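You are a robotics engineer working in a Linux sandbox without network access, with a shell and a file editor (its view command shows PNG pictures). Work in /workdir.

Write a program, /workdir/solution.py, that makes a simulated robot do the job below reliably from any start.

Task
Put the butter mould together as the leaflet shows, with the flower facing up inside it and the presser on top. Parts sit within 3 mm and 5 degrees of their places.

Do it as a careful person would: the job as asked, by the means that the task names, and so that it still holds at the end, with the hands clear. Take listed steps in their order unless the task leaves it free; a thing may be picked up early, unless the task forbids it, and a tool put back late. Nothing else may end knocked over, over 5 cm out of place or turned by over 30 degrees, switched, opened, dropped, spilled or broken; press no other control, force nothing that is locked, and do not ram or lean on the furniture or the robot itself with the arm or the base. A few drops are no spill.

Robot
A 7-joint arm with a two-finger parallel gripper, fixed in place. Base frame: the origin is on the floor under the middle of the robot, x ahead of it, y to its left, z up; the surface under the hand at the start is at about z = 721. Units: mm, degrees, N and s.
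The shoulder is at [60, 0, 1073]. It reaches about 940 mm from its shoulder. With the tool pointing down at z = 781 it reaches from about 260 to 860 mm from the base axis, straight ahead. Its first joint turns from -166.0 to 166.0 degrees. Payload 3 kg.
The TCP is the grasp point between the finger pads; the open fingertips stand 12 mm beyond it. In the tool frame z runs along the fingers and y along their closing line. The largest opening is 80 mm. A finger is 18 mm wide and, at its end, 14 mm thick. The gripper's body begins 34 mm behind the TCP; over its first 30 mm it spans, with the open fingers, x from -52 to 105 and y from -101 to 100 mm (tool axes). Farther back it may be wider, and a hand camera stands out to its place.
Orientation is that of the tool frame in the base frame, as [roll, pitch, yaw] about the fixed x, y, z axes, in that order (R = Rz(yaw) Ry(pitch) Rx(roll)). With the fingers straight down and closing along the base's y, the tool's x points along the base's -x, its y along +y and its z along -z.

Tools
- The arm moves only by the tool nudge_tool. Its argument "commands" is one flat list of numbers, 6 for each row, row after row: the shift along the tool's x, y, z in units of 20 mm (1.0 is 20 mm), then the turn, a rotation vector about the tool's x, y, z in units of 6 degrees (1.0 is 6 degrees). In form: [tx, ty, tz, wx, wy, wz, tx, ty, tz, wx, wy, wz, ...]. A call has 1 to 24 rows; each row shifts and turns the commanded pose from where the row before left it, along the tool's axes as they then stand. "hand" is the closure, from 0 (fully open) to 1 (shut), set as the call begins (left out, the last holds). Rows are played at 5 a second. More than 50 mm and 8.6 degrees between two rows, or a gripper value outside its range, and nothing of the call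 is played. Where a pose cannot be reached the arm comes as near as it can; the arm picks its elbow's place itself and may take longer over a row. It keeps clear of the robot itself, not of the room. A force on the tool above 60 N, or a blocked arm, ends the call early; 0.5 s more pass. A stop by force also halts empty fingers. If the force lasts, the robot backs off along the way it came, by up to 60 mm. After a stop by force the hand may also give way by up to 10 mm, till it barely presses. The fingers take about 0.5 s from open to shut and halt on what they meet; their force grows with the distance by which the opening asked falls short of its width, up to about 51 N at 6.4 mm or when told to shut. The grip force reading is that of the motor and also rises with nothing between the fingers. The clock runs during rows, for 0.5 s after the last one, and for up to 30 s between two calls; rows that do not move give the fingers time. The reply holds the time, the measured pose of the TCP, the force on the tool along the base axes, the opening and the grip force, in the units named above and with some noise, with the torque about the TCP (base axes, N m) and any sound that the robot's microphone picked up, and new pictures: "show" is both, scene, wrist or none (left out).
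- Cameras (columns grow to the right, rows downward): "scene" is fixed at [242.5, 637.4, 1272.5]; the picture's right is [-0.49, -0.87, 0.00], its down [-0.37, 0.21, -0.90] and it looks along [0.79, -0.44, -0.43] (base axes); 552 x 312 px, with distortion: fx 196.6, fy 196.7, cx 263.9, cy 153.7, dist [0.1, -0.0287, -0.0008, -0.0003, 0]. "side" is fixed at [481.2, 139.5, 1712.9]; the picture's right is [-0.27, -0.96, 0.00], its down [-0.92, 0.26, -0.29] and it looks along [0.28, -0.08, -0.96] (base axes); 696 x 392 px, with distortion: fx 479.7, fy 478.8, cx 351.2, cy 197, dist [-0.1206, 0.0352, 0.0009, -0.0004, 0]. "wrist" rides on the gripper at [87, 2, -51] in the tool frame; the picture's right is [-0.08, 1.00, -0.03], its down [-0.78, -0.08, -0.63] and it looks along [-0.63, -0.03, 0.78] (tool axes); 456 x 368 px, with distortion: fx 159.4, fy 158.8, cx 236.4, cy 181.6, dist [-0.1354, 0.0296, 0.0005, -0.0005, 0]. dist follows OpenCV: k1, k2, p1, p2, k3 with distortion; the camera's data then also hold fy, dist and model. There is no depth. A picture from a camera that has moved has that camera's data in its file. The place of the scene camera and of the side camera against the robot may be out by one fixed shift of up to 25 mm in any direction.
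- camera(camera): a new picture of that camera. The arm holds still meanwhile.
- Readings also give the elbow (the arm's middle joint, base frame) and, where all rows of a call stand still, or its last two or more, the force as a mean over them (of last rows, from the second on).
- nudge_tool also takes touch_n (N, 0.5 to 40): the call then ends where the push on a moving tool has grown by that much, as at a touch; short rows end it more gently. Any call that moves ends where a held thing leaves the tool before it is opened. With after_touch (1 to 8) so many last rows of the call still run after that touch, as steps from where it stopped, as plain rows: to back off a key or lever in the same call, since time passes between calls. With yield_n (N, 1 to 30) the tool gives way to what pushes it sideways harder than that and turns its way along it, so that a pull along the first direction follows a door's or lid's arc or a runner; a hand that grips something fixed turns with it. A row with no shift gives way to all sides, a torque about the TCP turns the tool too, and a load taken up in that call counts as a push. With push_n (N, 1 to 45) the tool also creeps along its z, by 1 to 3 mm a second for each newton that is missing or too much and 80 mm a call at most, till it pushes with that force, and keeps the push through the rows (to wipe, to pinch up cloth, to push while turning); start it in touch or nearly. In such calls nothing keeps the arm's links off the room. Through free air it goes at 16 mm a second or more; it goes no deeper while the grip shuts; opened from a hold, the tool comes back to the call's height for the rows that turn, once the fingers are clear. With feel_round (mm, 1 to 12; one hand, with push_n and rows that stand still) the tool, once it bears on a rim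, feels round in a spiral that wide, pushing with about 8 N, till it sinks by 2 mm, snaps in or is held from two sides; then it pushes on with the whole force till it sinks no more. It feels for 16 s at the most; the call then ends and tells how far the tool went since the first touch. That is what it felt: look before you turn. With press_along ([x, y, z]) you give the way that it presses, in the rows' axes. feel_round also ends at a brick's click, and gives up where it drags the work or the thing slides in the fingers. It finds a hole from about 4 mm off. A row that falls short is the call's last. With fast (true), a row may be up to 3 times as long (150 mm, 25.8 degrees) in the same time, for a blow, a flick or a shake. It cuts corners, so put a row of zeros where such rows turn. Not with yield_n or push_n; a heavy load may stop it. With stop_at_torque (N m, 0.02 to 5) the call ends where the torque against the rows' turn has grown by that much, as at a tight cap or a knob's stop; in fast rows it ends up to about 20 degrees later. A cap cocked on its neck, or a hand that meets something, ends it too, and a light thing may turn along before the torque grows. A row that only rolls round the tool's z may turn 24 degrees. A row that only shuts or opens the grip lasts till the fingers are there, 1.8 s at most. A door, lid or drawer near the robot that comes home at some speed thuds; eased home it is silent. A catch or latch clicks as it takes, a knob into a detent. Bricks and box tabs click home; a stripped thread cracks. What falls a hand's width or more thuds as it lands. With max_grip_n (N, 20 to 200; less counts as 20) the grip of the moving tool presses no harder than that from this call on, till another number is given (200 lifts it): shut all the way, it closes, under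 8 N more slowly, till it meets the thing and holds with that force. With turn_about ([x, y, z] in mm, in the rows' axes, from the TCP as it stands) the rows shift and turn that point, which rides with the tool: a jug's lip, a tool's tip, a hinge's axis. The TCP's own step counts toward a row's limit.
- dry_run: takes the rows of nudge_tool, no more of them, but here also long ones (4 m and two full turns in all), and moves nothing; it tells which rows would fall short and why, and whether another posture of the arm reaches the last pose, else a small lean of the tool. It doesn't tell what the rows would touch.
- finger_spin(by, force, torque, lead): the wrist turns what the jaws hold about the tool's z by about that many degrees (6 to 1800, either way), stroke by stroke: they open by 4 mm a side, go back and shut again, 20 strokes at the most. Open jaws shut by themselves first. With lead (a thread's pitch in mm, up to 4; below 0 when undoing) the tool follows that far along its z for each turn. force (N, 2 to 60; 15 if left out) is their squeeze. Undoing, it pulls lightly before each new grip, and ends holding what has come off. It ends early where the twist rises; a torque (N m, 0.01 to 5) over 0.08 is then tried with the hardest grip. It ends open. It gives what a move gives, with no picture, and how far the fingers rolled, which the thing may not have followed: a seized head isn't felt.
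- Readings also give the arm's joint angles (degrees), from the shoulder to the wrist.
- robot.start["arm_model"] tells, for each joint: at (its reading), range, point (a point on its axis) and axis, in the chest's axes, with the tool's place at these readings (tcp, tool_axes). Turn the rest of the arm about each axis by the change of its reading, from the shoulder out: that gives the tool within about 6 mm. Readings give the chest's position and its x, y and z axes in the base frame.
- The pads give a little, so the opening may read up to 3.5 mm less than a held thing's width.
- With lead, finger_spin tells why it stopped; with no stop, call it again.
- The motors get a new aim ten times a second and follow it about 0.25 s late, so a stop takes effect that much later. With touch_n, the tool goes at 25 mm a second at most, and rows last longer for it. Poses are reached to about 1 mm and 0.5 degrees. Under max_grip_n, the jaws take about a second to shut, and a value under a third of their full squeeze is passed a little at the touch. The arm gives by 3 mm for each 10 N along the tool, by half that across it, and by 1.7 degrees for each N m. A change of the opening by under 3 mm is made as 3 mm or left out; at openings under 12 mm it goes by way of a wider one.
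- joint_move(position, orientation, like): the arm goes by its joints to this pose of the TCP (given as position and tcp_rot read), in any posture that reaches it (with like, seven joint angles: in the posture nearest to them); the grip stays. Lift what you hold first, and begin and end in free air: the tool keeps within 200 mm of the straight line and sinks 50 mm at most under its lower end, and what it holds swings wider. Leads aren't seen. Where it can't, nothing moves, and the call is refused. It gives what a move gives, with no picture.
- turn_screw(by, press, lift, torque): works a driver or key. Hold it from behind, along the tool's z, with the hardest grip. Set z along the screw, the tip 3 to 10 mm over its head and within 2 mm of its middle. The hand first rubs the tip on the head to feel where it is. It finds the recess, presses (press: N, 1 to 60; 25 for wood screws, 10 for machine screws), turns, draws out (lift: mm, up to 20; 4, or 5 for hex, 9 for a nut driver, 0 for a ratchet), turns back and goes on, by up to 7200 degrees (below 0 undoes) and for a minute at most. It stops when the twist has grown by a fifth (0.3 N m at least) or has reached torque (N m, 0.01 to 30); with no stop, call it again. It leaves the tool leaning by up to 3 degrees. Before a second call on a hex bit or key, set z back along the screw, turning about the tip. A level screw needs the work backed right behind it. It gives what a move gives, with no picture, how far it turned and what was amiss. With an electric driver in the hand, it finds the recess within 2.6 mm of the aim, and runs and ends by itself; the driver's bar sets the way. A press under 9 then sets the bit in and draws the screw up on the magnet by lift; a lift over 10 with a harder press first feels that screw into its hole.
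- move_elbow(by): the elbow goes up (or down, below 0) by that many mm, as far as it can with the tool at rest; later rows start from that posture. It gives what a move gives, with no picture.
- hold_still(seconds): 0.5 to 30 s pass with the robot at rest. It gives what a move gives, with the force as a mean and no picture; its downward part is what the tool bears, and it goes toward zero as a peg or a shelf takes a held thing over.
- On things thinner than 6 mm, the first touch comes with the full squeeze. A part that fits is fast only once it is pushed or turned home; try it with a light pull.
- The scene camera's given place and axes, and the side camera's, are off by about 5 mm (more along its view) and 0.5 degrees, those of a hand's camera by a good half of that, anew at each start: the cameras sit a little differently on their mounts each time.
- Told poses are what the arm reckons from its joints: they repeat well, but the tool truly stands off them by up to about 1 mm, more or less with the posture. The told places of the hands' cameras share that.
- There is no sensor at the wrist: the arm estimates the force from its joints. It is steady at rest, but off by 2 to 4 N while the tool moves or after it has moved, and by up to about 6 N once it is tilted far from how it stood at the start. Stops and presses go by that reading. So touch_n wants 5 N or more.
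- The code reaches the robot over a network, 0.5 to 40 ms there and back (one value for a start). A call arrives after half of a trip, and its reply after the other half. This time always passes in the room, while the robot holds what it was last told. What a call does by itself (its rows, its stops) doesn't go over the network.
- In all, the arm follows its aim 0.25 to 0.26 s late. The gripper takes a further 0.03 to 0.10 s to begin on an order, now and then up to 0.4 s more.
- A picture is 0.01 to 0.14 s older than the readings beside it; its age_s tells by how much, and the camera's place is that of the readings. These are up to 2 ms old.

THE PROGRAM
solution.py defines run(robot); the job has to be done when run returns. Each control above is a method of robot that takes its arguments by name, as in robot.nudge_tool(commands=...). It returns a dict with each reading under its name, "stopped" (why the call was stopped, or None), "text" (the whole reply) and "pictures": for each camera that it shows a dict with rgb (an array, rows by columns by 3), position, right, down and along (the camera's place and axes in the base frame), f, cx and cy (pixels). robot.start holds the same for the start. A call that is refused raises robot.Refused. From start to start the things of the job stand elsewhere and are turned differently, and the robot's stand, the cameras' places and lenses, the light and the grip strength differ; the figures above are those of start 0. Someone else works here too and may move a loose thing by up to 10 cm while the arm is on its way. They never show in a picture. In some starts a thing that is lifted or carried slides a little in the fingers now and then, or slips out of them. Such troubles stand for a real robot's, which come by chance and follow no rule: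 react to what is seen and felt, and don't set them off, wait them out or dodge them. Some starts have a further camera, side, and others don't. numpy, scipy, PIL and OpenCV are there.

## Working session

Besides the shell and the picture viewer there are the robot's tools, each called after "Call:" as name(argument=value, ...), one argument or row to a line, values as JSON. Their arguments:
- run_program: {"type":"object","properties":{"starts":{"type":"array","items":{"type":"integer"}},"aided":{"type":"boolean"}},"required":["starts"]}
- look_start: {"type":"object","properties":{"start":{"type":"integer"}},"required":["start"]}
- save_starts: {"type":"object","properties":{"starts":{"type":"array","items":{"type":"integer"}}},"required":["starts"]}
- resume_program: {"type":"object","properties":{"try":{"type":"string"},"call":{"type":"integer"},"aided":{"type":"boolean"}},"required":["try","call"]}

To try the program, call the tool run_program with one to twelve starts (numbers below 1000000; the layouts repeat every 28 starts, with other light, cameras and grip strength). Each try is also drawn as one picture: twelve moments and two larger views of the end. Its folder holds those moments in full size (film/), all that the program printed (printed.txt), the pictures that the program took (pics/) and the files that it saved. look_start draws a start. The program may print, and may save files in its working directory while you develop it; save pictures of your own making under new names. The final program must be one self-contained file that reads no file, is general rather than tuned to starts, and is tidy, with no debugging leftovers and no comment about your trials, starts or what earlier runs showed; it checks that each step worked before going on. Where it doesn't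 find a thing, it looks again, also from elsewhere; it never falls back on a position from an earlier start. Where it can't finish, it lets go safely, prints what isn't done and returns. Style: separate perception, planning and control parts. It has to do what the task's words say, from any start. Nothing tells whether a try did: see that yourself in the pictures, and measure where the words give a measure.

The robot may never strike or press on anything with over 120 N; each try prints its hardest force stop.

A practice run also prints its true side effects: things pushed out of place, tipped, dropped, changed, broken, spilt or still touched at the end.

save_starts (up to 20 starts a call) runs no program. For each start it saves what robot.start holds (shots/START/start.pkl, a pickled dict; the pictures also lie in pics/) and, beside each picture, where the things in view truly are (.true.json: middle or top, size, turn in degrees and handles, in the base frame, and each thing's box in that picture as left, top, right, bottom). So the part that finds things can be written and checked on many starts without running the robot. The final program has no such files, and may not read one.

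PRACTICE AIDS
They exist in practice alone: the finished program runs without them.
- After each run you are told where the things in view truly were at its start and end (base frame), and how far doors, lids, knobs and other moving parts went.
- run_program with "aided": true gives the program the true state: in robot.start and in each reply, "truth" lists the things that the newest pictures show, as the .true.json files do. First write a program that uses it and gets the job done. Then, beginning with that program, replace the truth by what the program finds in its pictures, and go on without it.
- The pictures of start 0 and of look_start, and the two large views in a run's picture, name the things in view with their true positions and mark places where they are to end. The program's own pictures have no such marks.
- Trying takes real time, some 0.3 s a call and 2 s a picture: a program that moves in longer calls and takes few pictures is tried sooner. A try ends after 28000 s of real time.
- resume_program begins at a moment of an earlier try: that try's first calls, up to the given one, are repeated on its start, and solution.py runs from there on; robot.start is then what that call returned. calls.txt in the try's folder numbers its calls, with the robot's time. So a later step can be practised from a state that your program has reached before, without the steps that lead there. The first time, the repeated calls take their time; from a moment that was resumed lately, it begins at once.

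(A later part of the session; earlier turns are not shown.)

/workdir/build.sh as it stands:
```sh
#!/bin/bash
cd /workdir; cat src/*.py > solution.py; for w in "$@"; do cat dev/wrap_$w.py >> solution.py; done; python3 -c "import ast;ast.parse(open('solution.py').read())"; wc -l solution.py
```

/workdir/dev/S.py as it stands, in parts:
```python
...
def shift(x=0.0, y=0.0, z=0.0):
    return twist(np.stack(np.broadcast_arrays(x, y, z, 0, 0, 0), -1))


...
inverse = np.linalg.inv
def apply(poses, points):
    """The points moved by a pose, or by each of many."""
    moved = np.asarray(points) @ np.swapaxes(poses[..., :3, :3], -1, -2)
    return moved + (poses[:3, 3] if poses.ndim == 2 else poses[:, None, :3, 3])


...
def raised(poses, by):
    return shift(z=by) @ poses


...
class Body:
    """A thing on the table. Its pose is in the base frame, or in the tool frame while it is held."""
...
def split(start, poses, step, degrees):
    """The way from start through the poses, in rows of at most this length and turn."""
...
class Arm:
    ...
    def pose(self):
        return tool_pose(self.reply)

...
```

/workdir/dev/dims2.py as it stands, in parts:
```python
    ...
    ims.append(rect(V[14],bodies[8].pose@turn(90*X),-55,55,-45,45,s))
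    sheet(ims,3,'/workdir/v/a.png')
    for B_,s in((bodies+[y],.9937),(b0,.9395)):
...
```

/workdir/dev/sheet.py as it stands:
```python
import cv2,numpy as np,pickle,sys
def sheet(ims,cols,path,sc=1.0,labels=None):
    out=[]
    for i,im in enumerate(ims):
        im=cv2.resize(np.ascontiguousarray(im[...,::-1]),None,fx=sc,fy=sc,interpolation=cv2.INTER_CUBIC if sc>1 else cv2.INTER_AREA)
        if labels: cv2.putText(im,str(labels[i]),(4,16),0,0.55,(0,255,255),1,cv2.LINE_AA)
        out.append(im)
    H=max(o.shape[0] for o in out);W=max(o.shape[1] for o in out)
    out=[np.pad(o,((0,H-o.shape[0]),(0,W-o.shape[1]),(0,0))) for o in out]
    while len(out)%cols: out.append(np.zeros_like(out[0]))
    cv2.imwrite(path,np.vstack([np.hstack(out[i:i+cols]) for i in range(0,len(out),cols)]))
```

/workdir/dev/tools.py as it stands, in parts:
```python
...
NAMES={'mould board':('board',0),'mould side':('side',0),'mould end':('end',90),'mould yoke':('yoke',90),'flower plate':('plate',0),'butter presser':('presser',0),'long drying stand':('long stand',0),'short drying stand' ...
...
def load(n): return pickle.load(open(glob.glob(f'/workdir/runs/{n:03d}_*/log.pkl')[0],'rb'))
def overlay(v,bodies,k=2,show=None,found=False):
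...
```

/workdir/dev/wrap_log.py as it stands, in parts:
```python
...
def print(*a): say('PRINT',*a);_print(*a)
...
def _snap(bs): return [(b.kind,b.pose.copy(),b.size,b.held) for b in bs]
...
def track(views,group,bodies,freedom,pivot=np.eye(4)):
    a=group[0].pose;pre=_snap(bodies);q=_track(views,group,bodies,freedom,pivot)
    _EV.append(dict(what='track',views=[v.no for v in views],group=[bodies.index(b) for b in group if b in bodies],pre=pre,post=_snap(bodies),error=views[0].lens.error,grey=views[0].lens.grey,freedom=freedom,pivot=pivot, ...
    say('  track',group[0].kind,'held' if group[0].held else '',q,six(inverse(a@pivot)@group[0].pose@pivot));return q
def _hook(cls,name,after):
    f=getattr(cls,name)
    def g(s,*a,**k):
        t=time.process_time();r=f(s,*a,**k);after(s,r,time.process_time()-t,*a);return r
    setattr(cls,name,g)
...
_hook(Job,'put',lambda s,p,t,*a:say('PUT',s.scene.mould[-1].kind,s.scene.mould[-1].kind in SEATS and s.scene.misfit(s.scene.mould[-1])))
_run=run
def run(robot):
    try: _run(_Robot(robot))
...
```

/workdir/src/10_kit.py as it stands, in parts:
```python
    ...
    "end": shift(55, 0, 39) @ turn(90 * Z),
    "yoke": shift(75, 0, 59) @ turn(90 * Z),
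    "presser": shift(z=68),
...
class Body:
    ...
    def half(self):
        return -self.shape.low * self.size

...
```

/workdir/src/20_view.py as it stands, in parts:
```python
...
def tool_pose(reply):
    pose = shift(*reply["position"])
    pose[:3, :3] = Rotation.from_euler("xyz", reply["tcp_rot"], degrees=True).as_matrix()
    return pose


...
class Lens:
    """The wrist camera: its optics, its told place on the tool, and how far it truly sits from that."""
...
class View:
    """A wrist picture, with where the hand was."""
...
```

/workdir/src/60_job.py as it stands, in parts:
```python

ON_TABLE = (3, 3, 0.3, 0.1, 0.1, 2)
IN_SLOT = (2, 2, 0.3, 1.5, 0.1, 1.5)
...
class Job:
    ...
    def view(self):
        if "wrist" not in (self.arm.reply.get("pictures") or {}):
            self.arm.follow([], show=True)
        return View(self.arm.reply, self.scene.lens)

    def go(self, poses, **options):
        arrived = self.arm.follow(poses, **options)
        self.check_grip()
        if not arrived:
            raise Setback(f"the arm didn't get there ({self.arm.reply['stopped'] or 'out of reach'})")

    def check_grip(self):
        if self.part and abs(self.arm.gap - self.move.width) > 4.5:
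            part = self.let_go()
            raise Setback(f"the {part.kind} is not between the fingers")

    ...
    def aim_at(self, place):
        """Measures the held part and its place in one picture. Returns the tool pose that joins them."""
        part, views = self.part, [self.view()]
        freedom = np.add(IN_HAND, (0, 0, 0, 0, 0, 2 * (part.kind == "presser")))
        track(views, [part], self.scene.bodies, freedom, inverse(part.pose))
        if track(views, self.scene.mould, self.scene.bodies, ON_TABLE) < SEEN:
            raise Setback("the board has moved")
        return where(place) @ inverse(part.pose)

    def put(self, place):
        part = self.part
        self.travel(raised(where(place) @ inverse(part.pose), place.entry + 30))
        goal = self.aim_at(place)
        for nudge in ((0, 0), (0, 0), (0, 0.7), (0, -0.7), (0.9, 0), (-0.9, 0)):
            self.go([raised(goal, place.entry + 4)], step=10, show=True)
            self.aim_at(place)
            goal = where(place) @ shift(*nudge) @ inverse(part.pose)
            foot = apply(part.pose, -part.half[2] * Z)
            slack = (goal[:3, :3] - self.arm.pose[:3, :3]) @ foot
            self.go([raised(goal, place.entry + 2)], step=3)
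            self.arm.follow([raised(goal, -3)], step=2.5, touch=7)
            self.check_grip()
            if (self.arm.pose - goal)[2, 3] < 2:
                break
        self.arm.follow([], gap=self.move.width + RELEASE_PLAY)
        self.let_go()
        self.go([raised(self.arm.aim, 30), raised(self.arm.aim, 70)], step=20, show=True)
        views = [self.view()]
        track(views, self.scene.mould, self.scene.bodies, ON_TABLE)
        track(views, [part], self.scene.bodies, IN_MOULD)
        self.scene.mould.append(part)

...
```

```bash
cd /workdir && cut -c1-210 runs/006_start0/say.txt
```

```text
[12 32.6] CAL [ 1.33 -0.58 -0.32 -0.1  -0.41 -0.25] size 215.80 216.00 table 721.02 721.00 grey [89.72 98.02 90.21] f [159.4 158.8]
[13 None] MOVE plate at [813. 145. 729.] grip [-35.29   0.     7.39] lean 10.00 10.00 roll 0.00 open 65.04 post [696.   5.  43.  22.] [ 555.   17.   35. -117.] to board cpu 0.23
[14 37.7]   track plate  0.86 [ 0.15 -0.6  -0.12  0.    0.01  0.  ]
[19 47.6]   track plate held 0.79 [ 0.32  0.   -0.93  0.01 -0.16 -0.56]
[19 47.6]   track board  0.85 [ 0.22 -0.75 -0.27 -0.03 -0.01  0.09]
[19 47.6]   aim: part off [ 0.25  0.28 30.64  0.04  0.38  0.45] wobble [ 0.03  0.36  0.12 -0.08 -0.18  0.02] gap 44.30
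[20 49.3]   track plate held 0.85 [ 0.17  1.63 -1.75 -0.52 -1.39 -1.04]
[20 49.3]   track board  0.85 [ 0.19  0.01  0.33 -0.05 -0.03  0.08]
[20 49.3]   aim: part off [ 0.05 -1.04  4.44 -0.03  1.5   0.96] wobble [-0.02 -0.    0.02  0.22 -0.08  0.03] gap 44.30
[22 51.5]   stop stopped in row 3: the force on the tool changed by as much as was aske [679.4, 72.4, 756.7] [-0.9, -0.1, 2.7] 44.30
[23 52.6]   track plate held 0.77 [-0.1  -0.68 -1.73  0.45 -2.08  0.5 ]
[23 52.6]   track board  0.85 [-0.23  0.09 -0.07 -0.01 -0.01 -0.04]
[23 52.6]   aim: part off [ 0.24  0.53  4.31  0.38  2.19 -0.55] wobble [ 0.03 -0.15  0.06 -0.05 -0.09  0.05] gap 44.30
[25 54.8]   stop stopped in row 3: the force on the tool changed by as much as was aske [679.0, 72.6, 757.1] [0.1, 0.4, 0.3] 44.30
[26 55.9]   track plate held 0.77 [-0.05 -0.24 -1.82 -0.46 -0.88  0.07]
[26 55.9]   track board  0.86 [-0.35  0.01 -0.1   0.02  0.   -0.04]
[26 55.9]   aim: part off [ 0.42 -0.6   6.95 -0.34  0.88 -0.01] wobble [-0.09  0.39 -0.78  0.12  0.01  0.01] gap 44.30
[28 58.1]   stop stopped in row 3: the force on the tool changed by as much as was aske [679.5, 73.2, 757.2] [-1.4, 1.8, 2.8] 44.30
[29 59.2]   track plate held 0.76 [ 0.29  0.23 -0.81 -0.01 -1.07  0.19]
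[29 59.2]   track board  0.87 [-0.1  -0.15 -0.08  0.01  0.    0.  ]
[29 59.2]   aim: part off [ 0.4  -0.02  7.1  -0.17  1.04 -0.22] wobble [-0.15  0.24 -1.43 -0.14  0.03  0.04] gap 44.30
[30 60.3] PRINT the arm didn't get there (out of reach)
[33 62.2]     mould board [689.0, 40.0, 731.0] -72.00 0
[33 62.2]     mould side [745.0, 292.0, 758.0] 145.00 0
[33 62.2]     mould end [833.0, -127.0, 753.0] 82.00 0
[33 62.2]     mould yoke [574.0, -147.0, 741.0] -100.00 0
[33 62.2]     mould side [777.0, 339.0, 758.0] -35.00 0
[33 62.2]     mould end [825.0, -183.0, 753.0] 82.00 0
[33 62.2]     mould yoke [731.0, -135.0, 741.0] 157.00 0
[33 62.2]     flower plate [689.0, 40.0, 809.0] -72.00 5
[33 62.2]     butter presser [888.0, 10.0, 759.0] 82.00 0
[33 62.2]     long drying stand [761.0, 315.0, 729.0] -35.00 0
[33 62.2]     short drying stand [829.0, -155.0, 729.0] -98.00 0
[33 62.2]     butter mould leaflet [1042.0, 40.0, 850.0] -87.00 0
[34 63.4]   track plate held 0.62 [-0.05  0.7   6.26 -0.25  3.69  0.04]
[34 63.4]   track board  0.87 [ 0.12 -0.03  0.02 -0.    0.01 -0.01]
[34 63.4]   aim: part off [-0.81 -1.85 25.1  -0.41 -3.95 -0.37] wobble [-0.03  0.63  0.75 -0.05  0.18  0.23] gap 44.30
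[35 64.9]   track plate held 0.76 [-0.28  0.24  1.44 -0.01  0.23  0.  ]
[35 64.9]   track board  0.87 [-0.32  0.09  0.19  0.01  0.    0.02]
[35 64.9]   aim: part off [ 0.24 -0.31  2.56 -0.08 -0.49  0.09] wobble [ 0.26  0.04  0.09 -0.04  0.19 -0.08] gap 44.30
[37 67.3]   stop stopped in row 3: the force on the tool changed by as much as was aske [679.7, 72.6, 756.8] [0.7, -0.1, 1.6] 44.30
[38 68.4]   let go plate [ 0.1   0.55 -0.67 -0.07  0.21  0.09] [  14.   43.   -8.  106.   25.   35. -120.]
[39 70.1]   track board  0.88 [ 0.35  0.09 -0.1   0.01  0.01 -0.07]
[39 70.1]   track plate  0.95 [ 0.6   1.24  0.66  0.04 -0.08 -0.22]
[39 70.1] PUT plate [ 0.34  1.69  0.09 -0.04  0.12 -0.06]
[40 None] MOVE side at [745. 292. 758.] grip [ 0.    0.   17.83] lean 0.00 0.06 roll 0.00 open 31.26 post [ 663.    0.   49. -122.] [521.   0.  30.  75.] to board cpu 0.46
[41 72.8]   track side  0.89 [-0.55  1.55 -0.04 -0.11  0.01 -0.38]
[47 85.7]   track side held 0.77 [-0.06  0.35 -0.99  0.07 -0.38  0.25]
[47 85.7]   track board  0.87 [ 0.16  1.1   0.51 -0.02  0.01  0.07]
[47 85.7]   aim: part off [ 0.47 -0.71 39.76 -0.3  -0.54 -0.17] wobble [-0.25  0.11  0.05  0.22 -0.13 -0.13] gap 11.30
[48 87.4]   track side held 0.81 [-0.01  0.4   0.2   0.07  0.22 -0.08]
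[48 87.4]   track board  0.89 [-0.21  0.06  0.13 -0.05  0.01  0.02]
[48 87.4]   aim: part off [ 0.35 -0.34 12.5   0.08  0.08 -0.21] wobble [-0.12 -0.44  0.36 -0.09 -0.13  0.24] gap 11.30
[50 90.3]   stop stopped in row 6: the force on the tool changed by as much as was aske [661.4, 29.9, 781.6] [-1.3, -0.7, 1.5] 11.30
[51 91.2]   let go side [-0.11  0.25  0.51 -0.02 -0.22 -0.21] [ 45.  48. -43. 111.  50.  42.  44.]
[52 92.9]   track board  0.89 [-0.18 -0.48  0.17 -0.    0.03 -0.11]
[52 92.9]   track side  0.88 [-0.36 -0.42 -0.67  0.26  0.17 -0.01]
[52 92.9] PUT side [-0.25  0.31 -0.33  0.24 -0.09 -0.11]
[53 None] MOVE side at [777. 339. 758.] grip [-17.83   0.    17.83] lean 10.00 10.01 roll 0.00 open 31.26 post [ 688.   12.   50. -110.] [593.  14.  43.  62.] to board cpu 0.37
[55 100.9]   track side  0.91 [ 1.1  -1.98 -0.03  0.2  -0.   -0.55]
[61 114.0]   track side held 0.80 [ 0.41  0.49 -0.73  0.06  0.05  0.22]
[61 114.0]   track board  0.85 [ 0.32  0.34  0.01  0.04  0.02 -0.06]
[61 114.0]   aim: part off [ 0.74 -0.98 39.99  0.21 -0.13 -0.14] wobble [-0.    0.47  0.11  0.06  0.08  0.01] gap 11.30
[62 115.7]   track side held 0.86 [ 0.1   0.02  0.09 -0.03  0.03 -0.08]
[62 115.7]   track board  0.86 [ 0.43  0.03 -0.2   0.01 -0.06  0.07]
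[62 115.7]   aim: part off [-0.05 -0.63 13.33  0.08 -0.22 -0.15] wobble [-0.4   0.44  0.09  0.07  0.11  0.15] gap 11.30
[64 118.5]   stop stopped in row 6: the force on the tool changed by as much as was aske [722.7, 29.6, 781.5] [-0.8, 0.3, 2.6] 11.30
[65 119.6]   let go side [-0.36 -0.08  0.4   0.08 -0.12  0.35] [ 32.  53. -37.  93.  50.  55.  43.]
[66 121.3]   track board  0.84 [-0.44  0.11 -0.09  0.04  0.02 -0.02]
[66 121.3]   track side  0.87 [ 0.8  -0.23 -0.18  0.05 -0.34 -0.48]
[66 121.3] PUT side [ 0.03 -0.23  0.28  0.17 -0.45 -0.11]
[67 None] MOVE end at [ 833. -127.  753.] grip [ 0.    0.   14.07] lean 5.00 4.97 roll 0.00 open 29.38 post [686.   0.  48.  -1.] [549.   3.  28. -22.] to board cpu 0.40
[68 124.8]   track end  0.89 [-0.09  0.85  0.01 -0.16  0.    0.25]
[73 132.3]   track end held 0.82 [-0.14  0.43 -0.44 -0.07 -0.28  0.24]
[73 132.3]   track board  0.75 [-0.44 -0.43 -0.18 -0.03 -0.06 -0.01]
[73 132.3]   aim: part off [-0.04 -0.12 82.72 -0.26  0.05 -0.22] wobble [ 0.2   0.11  0.17 -0.11  0.25  0.02] gap 9.40
[74 134.1]   track end held 0.90 [ 0.13  0.22  1.06  0.48 -4.41 -0.31]
[74 134.1]   track board  0.78 [-0.13  0.08  0.05 -0.03 -0.02 -0.01]
[74 134.1]   aim: part off [-1.23  0.26 55.71  0.5   4.79  0.43] wobble [-0.23 -0.07 -0.16  0.02 -0.32 -0.14] gap 9.40
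[76 136.7]   stop stopped in row 6: the force on the tool changed by as much as was aske [706.2, -10.2, 831.7] [1.4, -0.9, 0.6] 9.40
[77 137.8]   track end held 0.91 [ 0.09  0.09  0.1  -0.03  0.28 -0.07]
[77 137.8]   track board  0.75 [ 0.12 -0.19  0.08 -0.05 -0.04 -0.01]
[77 137.8]   aim: part off [-0.53  0.04 56.47 -0.05 -0.04  0.15] wobble [-0.32 -0.05 -0.07  0.01 -0.17 -0.06] gap 9.40
[79 140.2]   stop stopped in row 5: the force on the tool changed by as much as was aske [705.9, -11.4, 832.2] [-0.8, 0.9, 2.6] 9.40
[80 141.4]   track end held 0.87 [ 0.74  0.08 -0.39 -0.1   0.48 -0.07]
[80 141.4]   track board  0.77 [-0.11  0.17 -0.12 -0.03 -0.04  0.01]
[80 141.4]   aim: part off [ 1.74 -0.16 56.85 -0.19 -0.48  0.21] wobble [ 0.24  0.17  0.08 -0.05  0.04 -0.14] gap 9.40
[82 148.0]   stop stopped in row 24: the force on the tool changed by as much as was ask [707.9, -10.7, 783.2] [-0.1, 0.6, 2.4] 9.40
[83 149.2]   let go end [-1.3   0.98  0.65  0.21 -0.08  0.21] [ 24.  46. -27. 103.  31.  38. -38.]
[84 150.9]   track board  0.70 [ 0.2  -0.13 -0.05 -0.02  0.03 -0.02]
[84 150.9]   track end  0.87 [-0.29 -0.33  0.01  0.15 -0.18  0.06]
[84 150.9] PUT end [-1.73  0.44  0.73  0.4  -0.24  0.29]
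[85 None] MOVE end at [ 825. -183.  753.] grip [ 0.    0.   14.07] lean 10.00 10.21 roll 0.00 open 29.38 post [ 674.    2.   39. -187.] [574.   2.  47.  -8.] to board cpu 0.40
[86 156.4]   track end  0.85 [-0.83  0.5  -0.02 -0.22 -0.    0.71]
[91 167.0]   track end held 0.82 [-0.39  0.71  0.57 -0.    0.07  0.24]
[91 167.0]   track board  0.70 [ 0.1   0.31  0.05  0.03  0.02 -0.01]
[91 167.0]   aim: part off [-0.59  0.16 81.68 -0.01  0.29  0.02] wobble [ 0.05 -0.12  0.05  0.    0.17 -0.21] gap 9.40
[92 168.8]   track end held 0.86 [-0.   -0.06  0.27  0.04  0.41  0.  ]
[92 168.8]   track board  0.70 [-0.05 -0.1   0.14  0.03  0.04 -0.06]
[92 168.8]   aim: part off [ 0.08  0.26 55.94 -0.09  0.73  0.19] wobble [-0.24  0.24  0.05  0.03  0.26 -0.1 ] gap 9.40
[95 176.5]   let go end [-0.54  0.65 -0.66 -0.09  0.03  0.19] [ 32.  45. -26. 101.  22.  49. -23.]
[96 178.2]   track board  0.73 [-0.25  0.08  0.    0.01  0.01  0.1 ]
[96 178.2]   track end  0.81 [ 0.41  0.16  0.25 -0.08  0.15 -0.11]
[96 178.2] PUT end [-0.1   0.57 -0.43 -0.17  0.19 -0.02]
[97 None] MOVE yoke at [ 574. -147.  741.] grip [13.14  0.   20.44] lean 0.00 0.15 roll 0.00 open 33.14 post [471.   0.  22.  -6.] [545.   0.  36.  -8.] to board cpu 0.55
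[98 181.5]   track yoke  0.90 [ 0.18 -0.46 -0.01 -0.   -0.    0.34]
[103 189.3]   track yoke held 0.79 [ 3.09  1.15  1.96 -0.76 -8.67 -0.45]
[103 189.3]   track board  0.72 [-0.35 -0.14  0.02  0.03  0.03 -0.03]
[103 189.3]   aim: part off [ 1.04  0.78 42.04  0.99 -8.78  0.16] wobble [-0.23 -0.11  0.04 -0.26 -0.13  0.28] gap 12.00
[104 191.1]   track yoke held 0.82 [-0.05 -0.25 -0.4   0.07  0.15 -0.36]
[104 191.1]   track board  0.77 [ 0.33 -0.13  0.27  0.01  0.04  0.05]
[104 191.1]   aim: part off [-0.3  -0.2  20.38 -0.2   0.09 -0.01] wobble [ 0.33 -0.15 -0.14  0.09 -0.07  0.32] gap 12.00
[106 194.3]   stop stopped in row 9: the force on the tool changed by as much as was aske [683.8, 110.7, 810.6] [-0.3, 1.6, 3.0] 12.00
[107 195.4]   let go yoke [ 0.11 -0.35  2.08 -0.2   0.09  0.09] [ 33.  43. -26.  99.  20.  52. -18.]
[108 197.2]   track board  0.75 [ 0.27 -0.13  0.04  0.01  0.    0.02]
[108 197.2]   track yoke  0.82 [-0.18  0.18 -0.04 -0.09 -0.03  0.08]
[108 197.2] PUT yoke [ 0.09  0.1   1.99 -0.29  0.06  0.15]
[109 None] MOVE yoke at [ 731. -135.  741.] grip [ 0.    0.   21.94] lean 0.00 0.09 roll 0.00 open 33.14 post [605.   0.  39. -78.] [566.   0.  38. -20.] to board cpu 0.57
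[110 200.7]   track yoke  0.89 [ 0.95 -0.87 -0.01  0.    0.   -0.46]
[115 208.9]   track yoke held 0.81 [ 2.39  0.57  2.81 -0.82 -5.69 -0.38]
[115 208.9]   track board  0.71 [ 0.57 -0.19 -0.34  0.01 -0.01  0.04]
[115 208.9]   aim: part off [-0.03 -1.04 44.2  -0.92  5.87  0.39] wobble [-0.08 -0.26 -0.37 -0.09 -0.18 -0.05] gap 11.90
[116 210.7]   track yoke held 0.78 [ 1.42  0.23 -2.73 -0.01  0.78  0.22]
[116 210.7]   track board  0.67 [-0.14  0.51 -0.3  -0.07  0.05  0.06]
[116 210.7]   aim: part off [ 2.17 -0.32 23.38  0.12 -0.64 -0.45] wobble [ 0.03  0.08 -0.13  0.04 -0.06  0.16] gap 11.90
[118 214.3]   stop stopped in row 9: the force on the tool changed by as much as was aske [715.5, -27.5, 811.6] [-1.7, 0.0, 1.8] 11.90
[119 215.7]   track yoke held 0.77 [-0.52 -0.06 -0.46  0.03  0.21  0.05]
[119 215.7]   track board  0.76 [ 0.74  0.5  -0.24 -0.03  0.01  0.38]
[119 215.7]   aim: part off [ 0.11 -0.7  20.33  0.26 -0.22 -0.37] wobble [-0.25  0.04  0.14  0.21  0.03 -0.04] gap 11.90
[121 218.7]   stop stopped in row 8: the force on the tool changed by as much as was aske [715.8, -28.2, 811.6] [-1.8, 1.6, 1.5] 11.90
[122 220.1]   track yoke held 0.79 [ 0.02  0.2  -0.14  0.02  0.48  0.18]
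[122 220.1]   track board  0.79 [ 0.73  0.1   0.05 -0.05  0.03  0.05]
[122 220.1]   aim: part off [ 0.6  -0.15 20.27  0.04 -0.24 -0.12] wobble [ 0.1  -0.43 -0.07 -0.02 -0.17 -0.1 ] gap 11.90
[124 223.2]   stop stopped in row 8: the force on the tool changed by as much as was aske [716.9, -29.4, 811.4] [-1.8, 1.7, 5.2] 11.90
[125 224.5]   track yoke held 0.84 [-3.48 -0.74  0.72  0.76  2.78  0.62]
[125 224.5]   track board  0.79 [ 0.99  0.51 -0.16 -0.04  0.06 -0.08]
[125 224.5]   aim: part off [-2.08 -0.06 19.2   0.7  -2.87 -0.56] wobble [-0.12  0.3   0.08 -0.16  0.13  0.02] gap 11.90
[127 228.1]   stop stopped in row 9: the force on the tool changed by as much as was aske [714.2, -30.4, 809.7] [-1.7, 0.4, 2.0] 11.90
[128 229.4]   track yoke held 0.83 [0.39 0.23 0.18 0.02 0.2  0.05]
[128 229.4]   track board  0.81 [-0.08 -1.57  0.32  0.   -0.05 -0.19]
[128 229.4]   aim: part off [-1.13 -0.56 19.62  0.05  0.02 -0.14] wobble [ 0.09 -0.12 -0.11  0.07 -0.21  0.27] gap 11.90
[130 233.0]   stop stopped in row 9: the force on the tool changed by as much as was aske [711.8, -31.4, 809.3] [-0.3, 1.2, 1.5] 11.90
[131 233.9]   let go yoke [ 0.99  0.38  1.41 -0.35  0.12 -0.15] [ 18.  42. -23. 101.  23.  43. -35.]
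[132 235.6]   track board  0.69 [ 0.13  0.33 -0.1   0.02  0.    0.07]
[132 235.6]   track yoke  0.89 [-0.45 -0.45  0.26  0.31  0.24  0.48]
[132 235.6] PUT yoke [ 0.94 -0.21  1.78 -0.03  0.35  0.26]
[133 None] MOVE presser at [888.  10. 759.] grip [ 0.    2.05 28.16] lean 20.00 20.25 roll 0.00 open 45.90 post [ 684.    6.   32. -167.] [621.   5.  68. -11.] to board cpu 0.27
[134 241.1]   track presser  0.75 [-1.95  0.17  0.    0.   -0.   -0.36]
[140 252.4]   track presser held 0.81 [-0.39  0.47 -0.62 -0.1  -0.27 -0.14]
[140 252.4]   track board  0.67 [ 0.02 -0.27  0.06 -0.01 -0.01 -0.14]
[140 252.4]   aim: part off [-0.32  1.11 67.98  0.14  0.06  0.09] wobble [-0.29 -0.19 -0.15  0.03  0.13  0.14] gap 24.60
[141 254.2]   track presser held 0.81 [ 0.11 -0.1  -0.13  0.01 -0.09 -0.09]
[141 254.2]   track board  0.67 [ 0.13  0.09 -0.16  0.    0.    0.04]
[141 254.2]   aim: part off [-0.03 -0.22 41.79  0.23  0.07  0.14] wobble [-0.01 -0.08  0.04 -0.02 -0.12 -0.1 ] gap 24.60
[143 259.5]   stop stopped in row 18: the force on the tool changed by as much as was ask [691.8, 35.2, 823.9] [-1.8, 1.3, 3.5] 24.60
[144 260.6]   let go presser [-0.21 -1.2   1.09 -0.07  0.36  0.14] [ 23.  47. -23.  87.  12.  70. -21.]
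[145 262.4]   track board  0.74 [-0.48 -0.17  0.07 -0.02  0.   -0.  ]
[145 262.4]   track presser  0.76 [ 1.02  0.3   0.13  0.07 -0.67 -0.13]
[145 262.4] PUT presser [ 1.28 -0.74  1.15  0.02 -0.31  0.02]
```

View /workdir/runs/006_start0/film.png

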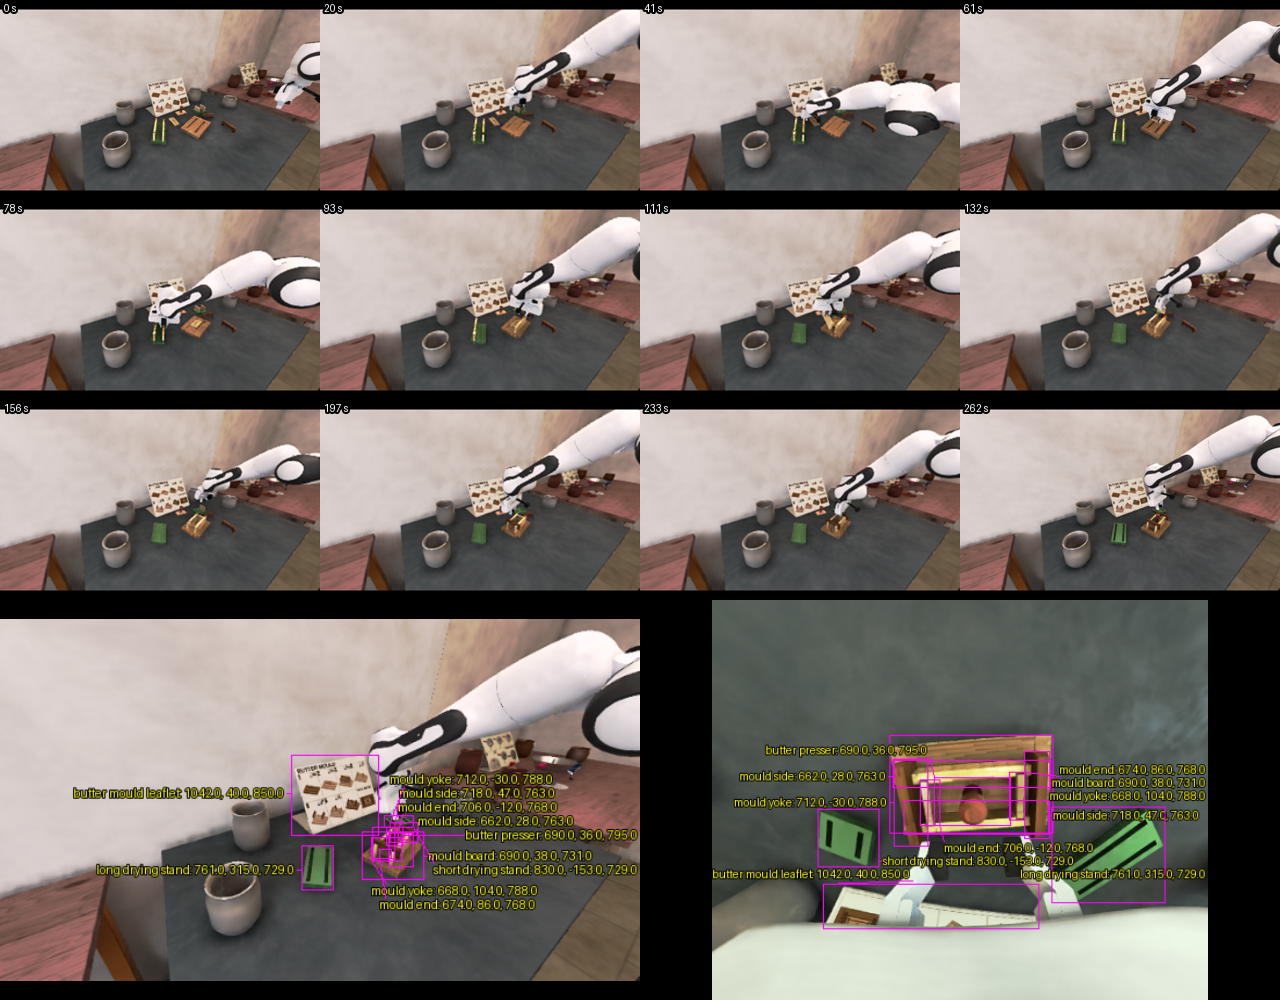

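```bash
cd /workdir && cat >> dev/tools.py <<'E'
def events(n): return pickle.load(open(glob.glob(f'/workdir/runs/{n:03d}_*/ev.pkl')[0],'rb'))
def unsnap(sn):
    out=[]
    for k,p,s,h in sn:
        b=Body(k,p.copy(),s);b.held=h;out.append(b)
    return out
def restore(A,e,which='post'):
    lens=Lens(A[1]);lens.error=e['error'];lens.grey=e['grey']
    return [View(A[i],lens) for i in e['views']],unsnap(e[which])
E
cat > dev/show.py <<'E'
from tools import *
# usage: show.py run call call ... [k=1.3] [c=3]
a=sys.argv[1:];opt=dict(x.split('=') for x in a if '=' in x);a=[x for x in a if '=' not in x]
ims=[];lab=[];n=None;cache={}
for x in a:
    if n is None and ':' not in x: n=int(x);continue
    if ':' in x: n,x=x.split(':');n=int(n)
    if n not in cache: cache[n]=load(n),events(n)
    A,E=cache[n];i=int(x)
    es=[e for e in E if i in e['views']]
    if es and 'raw' not in opt:
        V,B=restore(A,es[-1]);v=V[es[-1]['views'].index(i)];ims.append(overlay(v,B,2))
    else:
        p=A[i]['pictures'];ims.append(cv2.resize(p.get('wrist',list(p.values())[0])['rgb'],None,fx=2,fy=2,interpolation=cv2.INTER_CUBIC))
    lab.append(f'{n}:{i}')
sheet(ims,int(opt.get('c',3)),'/workdir/v/a.png',float(opt.get('k',1.25))/2,lab)
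E
python3 dev/show.py 6 19 20 39 62 74 77 104 116 141
```

```text
(no output)
```

View /workdir/v/a.png

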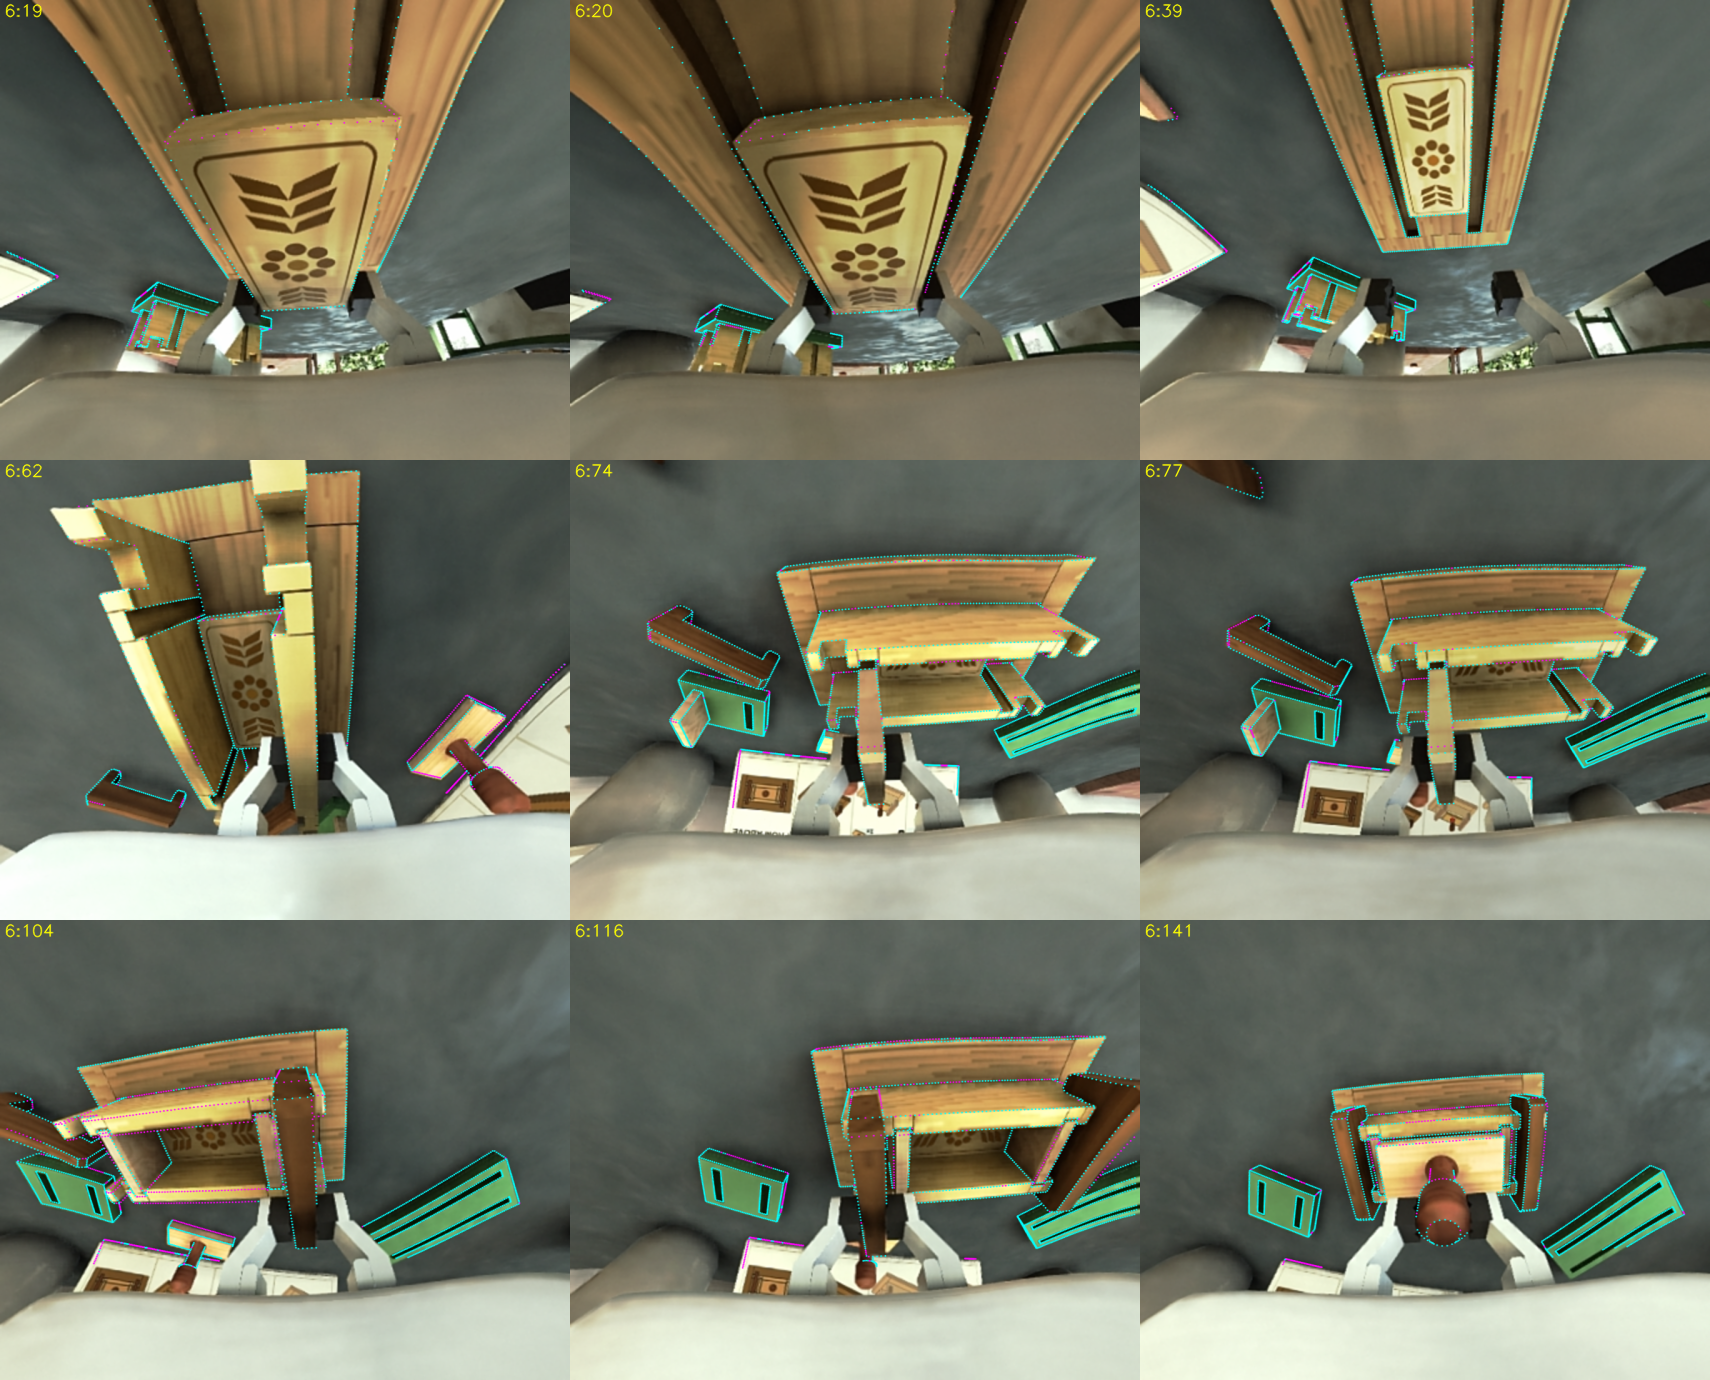

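```bash
cd /workdir && cat > dev/held.py <<'E'
from tools import *
KIND={v[0]:k for k,v in NAMES.items()}
def true_of(A,i,kind,near):
    c=[t for t in A[i].get('truth',[]) if t['name']==KIND[kind]]
    return min(c,key=lambda t:np.linalg.norm(t['centre']-near)) if c else None
if __name__=='__main__':
  for n in map(int,sys.argv[1:]):
    A,E=load(n),events(n)
    for e in E:
        if e['what']=='track' and e['post'][e['group'][0]][3]:
            k,p,s,_=e['post'][e['group'][0]];i=e['views'][-1];T=tool_pose(A[i])@p;t=true_of(A,i,k,T[:3,3])
            if t: print(n,i,k,'est-true (part axes)',(T[:3,3]-t['centre'])@T[:3,:3],'tilt est %.1f true'%np.degrees(np.arccos(T[2,2])),t['tilt'],A[i]['gripper_force'])
E
python3 dev/held.py 6; python3 dev/show.py 6 103 115 119 73 raw=1 k=1.9 c=2
```

```text
6 19 plate est-true (part axes) [ 1.06 -0.56  0.55] tilt est 0.4 true 0 51.0
6 20 plate est-true (part axes) [ 0.98 -1.87  1.69] tilt est 1.5 true 0 51.0
6 23 plate est-true (part axes) [ 1.57 -1.42  2.53] tilt est 2.1 true 2 50.5
6 26 plate est-true (part axes) [ 0.79 -1.34  3.01] tilt est 0.9 true 4 50.7
6 29 plate est-true (part axes) [ 1.61 -1.22  3.1 ] tilt est 1.0 true 4 51.4
6 34 plate est-true (part axes) [ 0.81 -2.08 -0.98] tilt est 4.0 true 6 51.2
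6 35 plate est-true (part axes) [ 0.03 -2.08 -1.27] tilt est 0.5 true 2 50.9
6 47 side est-true (part axes) [ 2.16 -0.26  1.44] tilt est 0.7 true 0 50.7
6 48 side est-true (part axes) [1.84 0.18 1.36] tilt est 0.1 true 0 50.8
6 61 side est-true (part axes) [-1.75 -0.41  0.93] tilt est 0.3 true 0 51.0
6 62 side est-true (part axes) [-1.91 -0.36  1.07] tilt est 0.2 true 0 50.8
6 73 end est-true (part axes) [ 0.32  0.86 -0.01] tilt est 0.2 true 0 51.1
6 74 end est-true (part axes) [-0.87  1.1  -1.05] tilt est 4.7 true 1 51.1
6 77 end est-true (part axes) [-0.15  0.95 -1.08] tilt est 0.2 true 4 51.6
6 80 end est-true (part axes) [ 0.93  0.88 -0.79] tilt est 0.7 true 4 51.1
6 91 end est-true (part axes) [-0.12 -0.78 -0.23] tilt est 0.5 true 0 50.5
6 92 end est-true (part axes) [-0.87 -1.39 -0.82] tilt est 0.9 true 0 51.2
6 103 yoke est-true (part axes) [-0.22  0.35 -3.91] tilt est 8.7 true 2 51.2
6 104 yoke est-true (part axes) [ 0.07 -0.31 -3.23] tilt est 0.3 true 9 51.1
6 115 yoke est-true (part axes) [ 1.06  0.6  -2.58] tilt est 5.9 true 1 51.1
6 116 yoke est-true (part axes) [2.02 0.29 0.1 ] tilt est 0.8 true 6 51.3
6 119 yoke est-true (part axes) [ 1.83 -0.29  0.8 ] tilt est 0.4 true 5 50.9
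6 122 yoke est-true (part axes) [1.78 0.08 0.74] tilt est 0.5 true 5 51.2
6 125 yoke est-true (part axes) [-0.41  0.9   0.46] tilt est 3.2 true 4 51.4
6 128 yoke est-true (part axes) [0.41 0.9  0.26] tilt est 0.2 true 1 51.2
6 140 presser est-true (part axes) [ 1.54 -0.15  1.15] tilt est 0.2 true 0 51.2
6 141 presser est-true (part axes) [ 1.28 -0.26  0.81] tilt est 0.2 true 0 50.7
```

View /workdir/v/a.png

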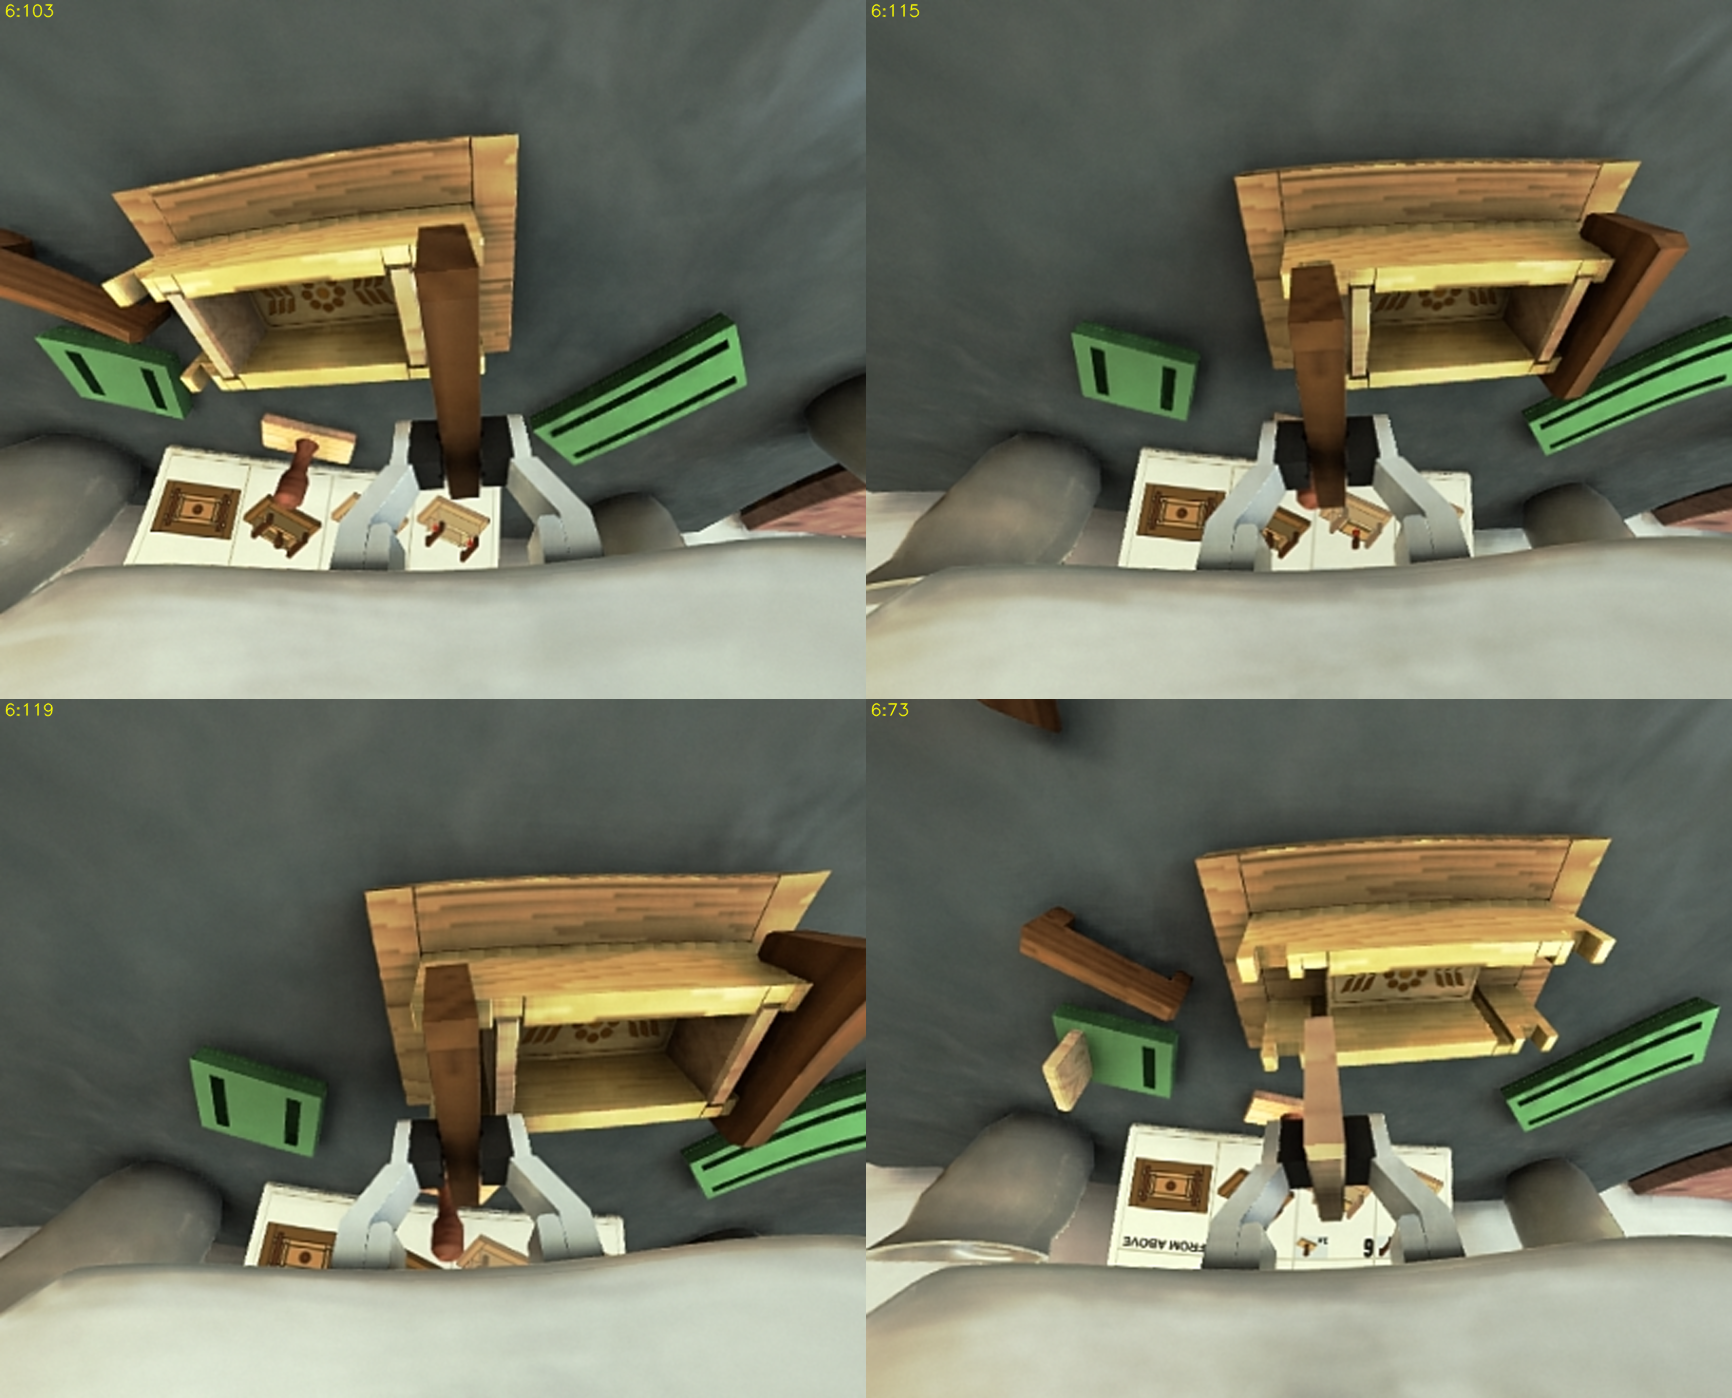

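```bash
cd /workdir && python3 - <<'E'
p='src/60_job.py';s=open(p).read()
s=s.replace("        track(views, [part], self.scene.bodies, freedom, inverse(part.pose))\n","")
s=s.replace("""        self.check_grip()
        self.go([raised(self.arm.aim, 16)], step=6)""","""        self.check_grip()
        self.gripped = self.view()
        self.go([raised(self.arm.aim, 16)], step=6)""")
s=s.replace("[2, 3] < 2:","[2, 3] < 3.5:").replace("ON_TABLE = (3, 3, 0.3, 0.1, 0.1, 2)","ON_TABLE = (3, 3, 0.05, 0.005, 0.005, 2)")
s=s.replace("""            foot = apply(part.pose, -part.half[2] * Z)
            slack = (goal[:3, :3] - self.arm.pose[:3, :3]) @ foot
""","")
open(p,'w').write(s)
p='src/10_kit.py';s=open(p).read()
s=s.replace("shift(75, 0, 59)","shift(75, 0, 60)")
open(p,'w').write(s)
p='dev/wrap_log.py';s=open(p).read()
s=s.replace("_run=run\n","""_hook(Job,'pick',lambda s,r,t,p,*a:_EV.append(dict(what='grip',views=[s.gripped.no],group=[s.scene.bodies.index(p)],post=_snap(s.scene.bodies),error=s.scene.lens.error,grey=s.scene.lens.grey)))
_run=run
""")
open(p,'w').write(s)
E
./build.sh log truth
```

```text
1229 solution.py
```

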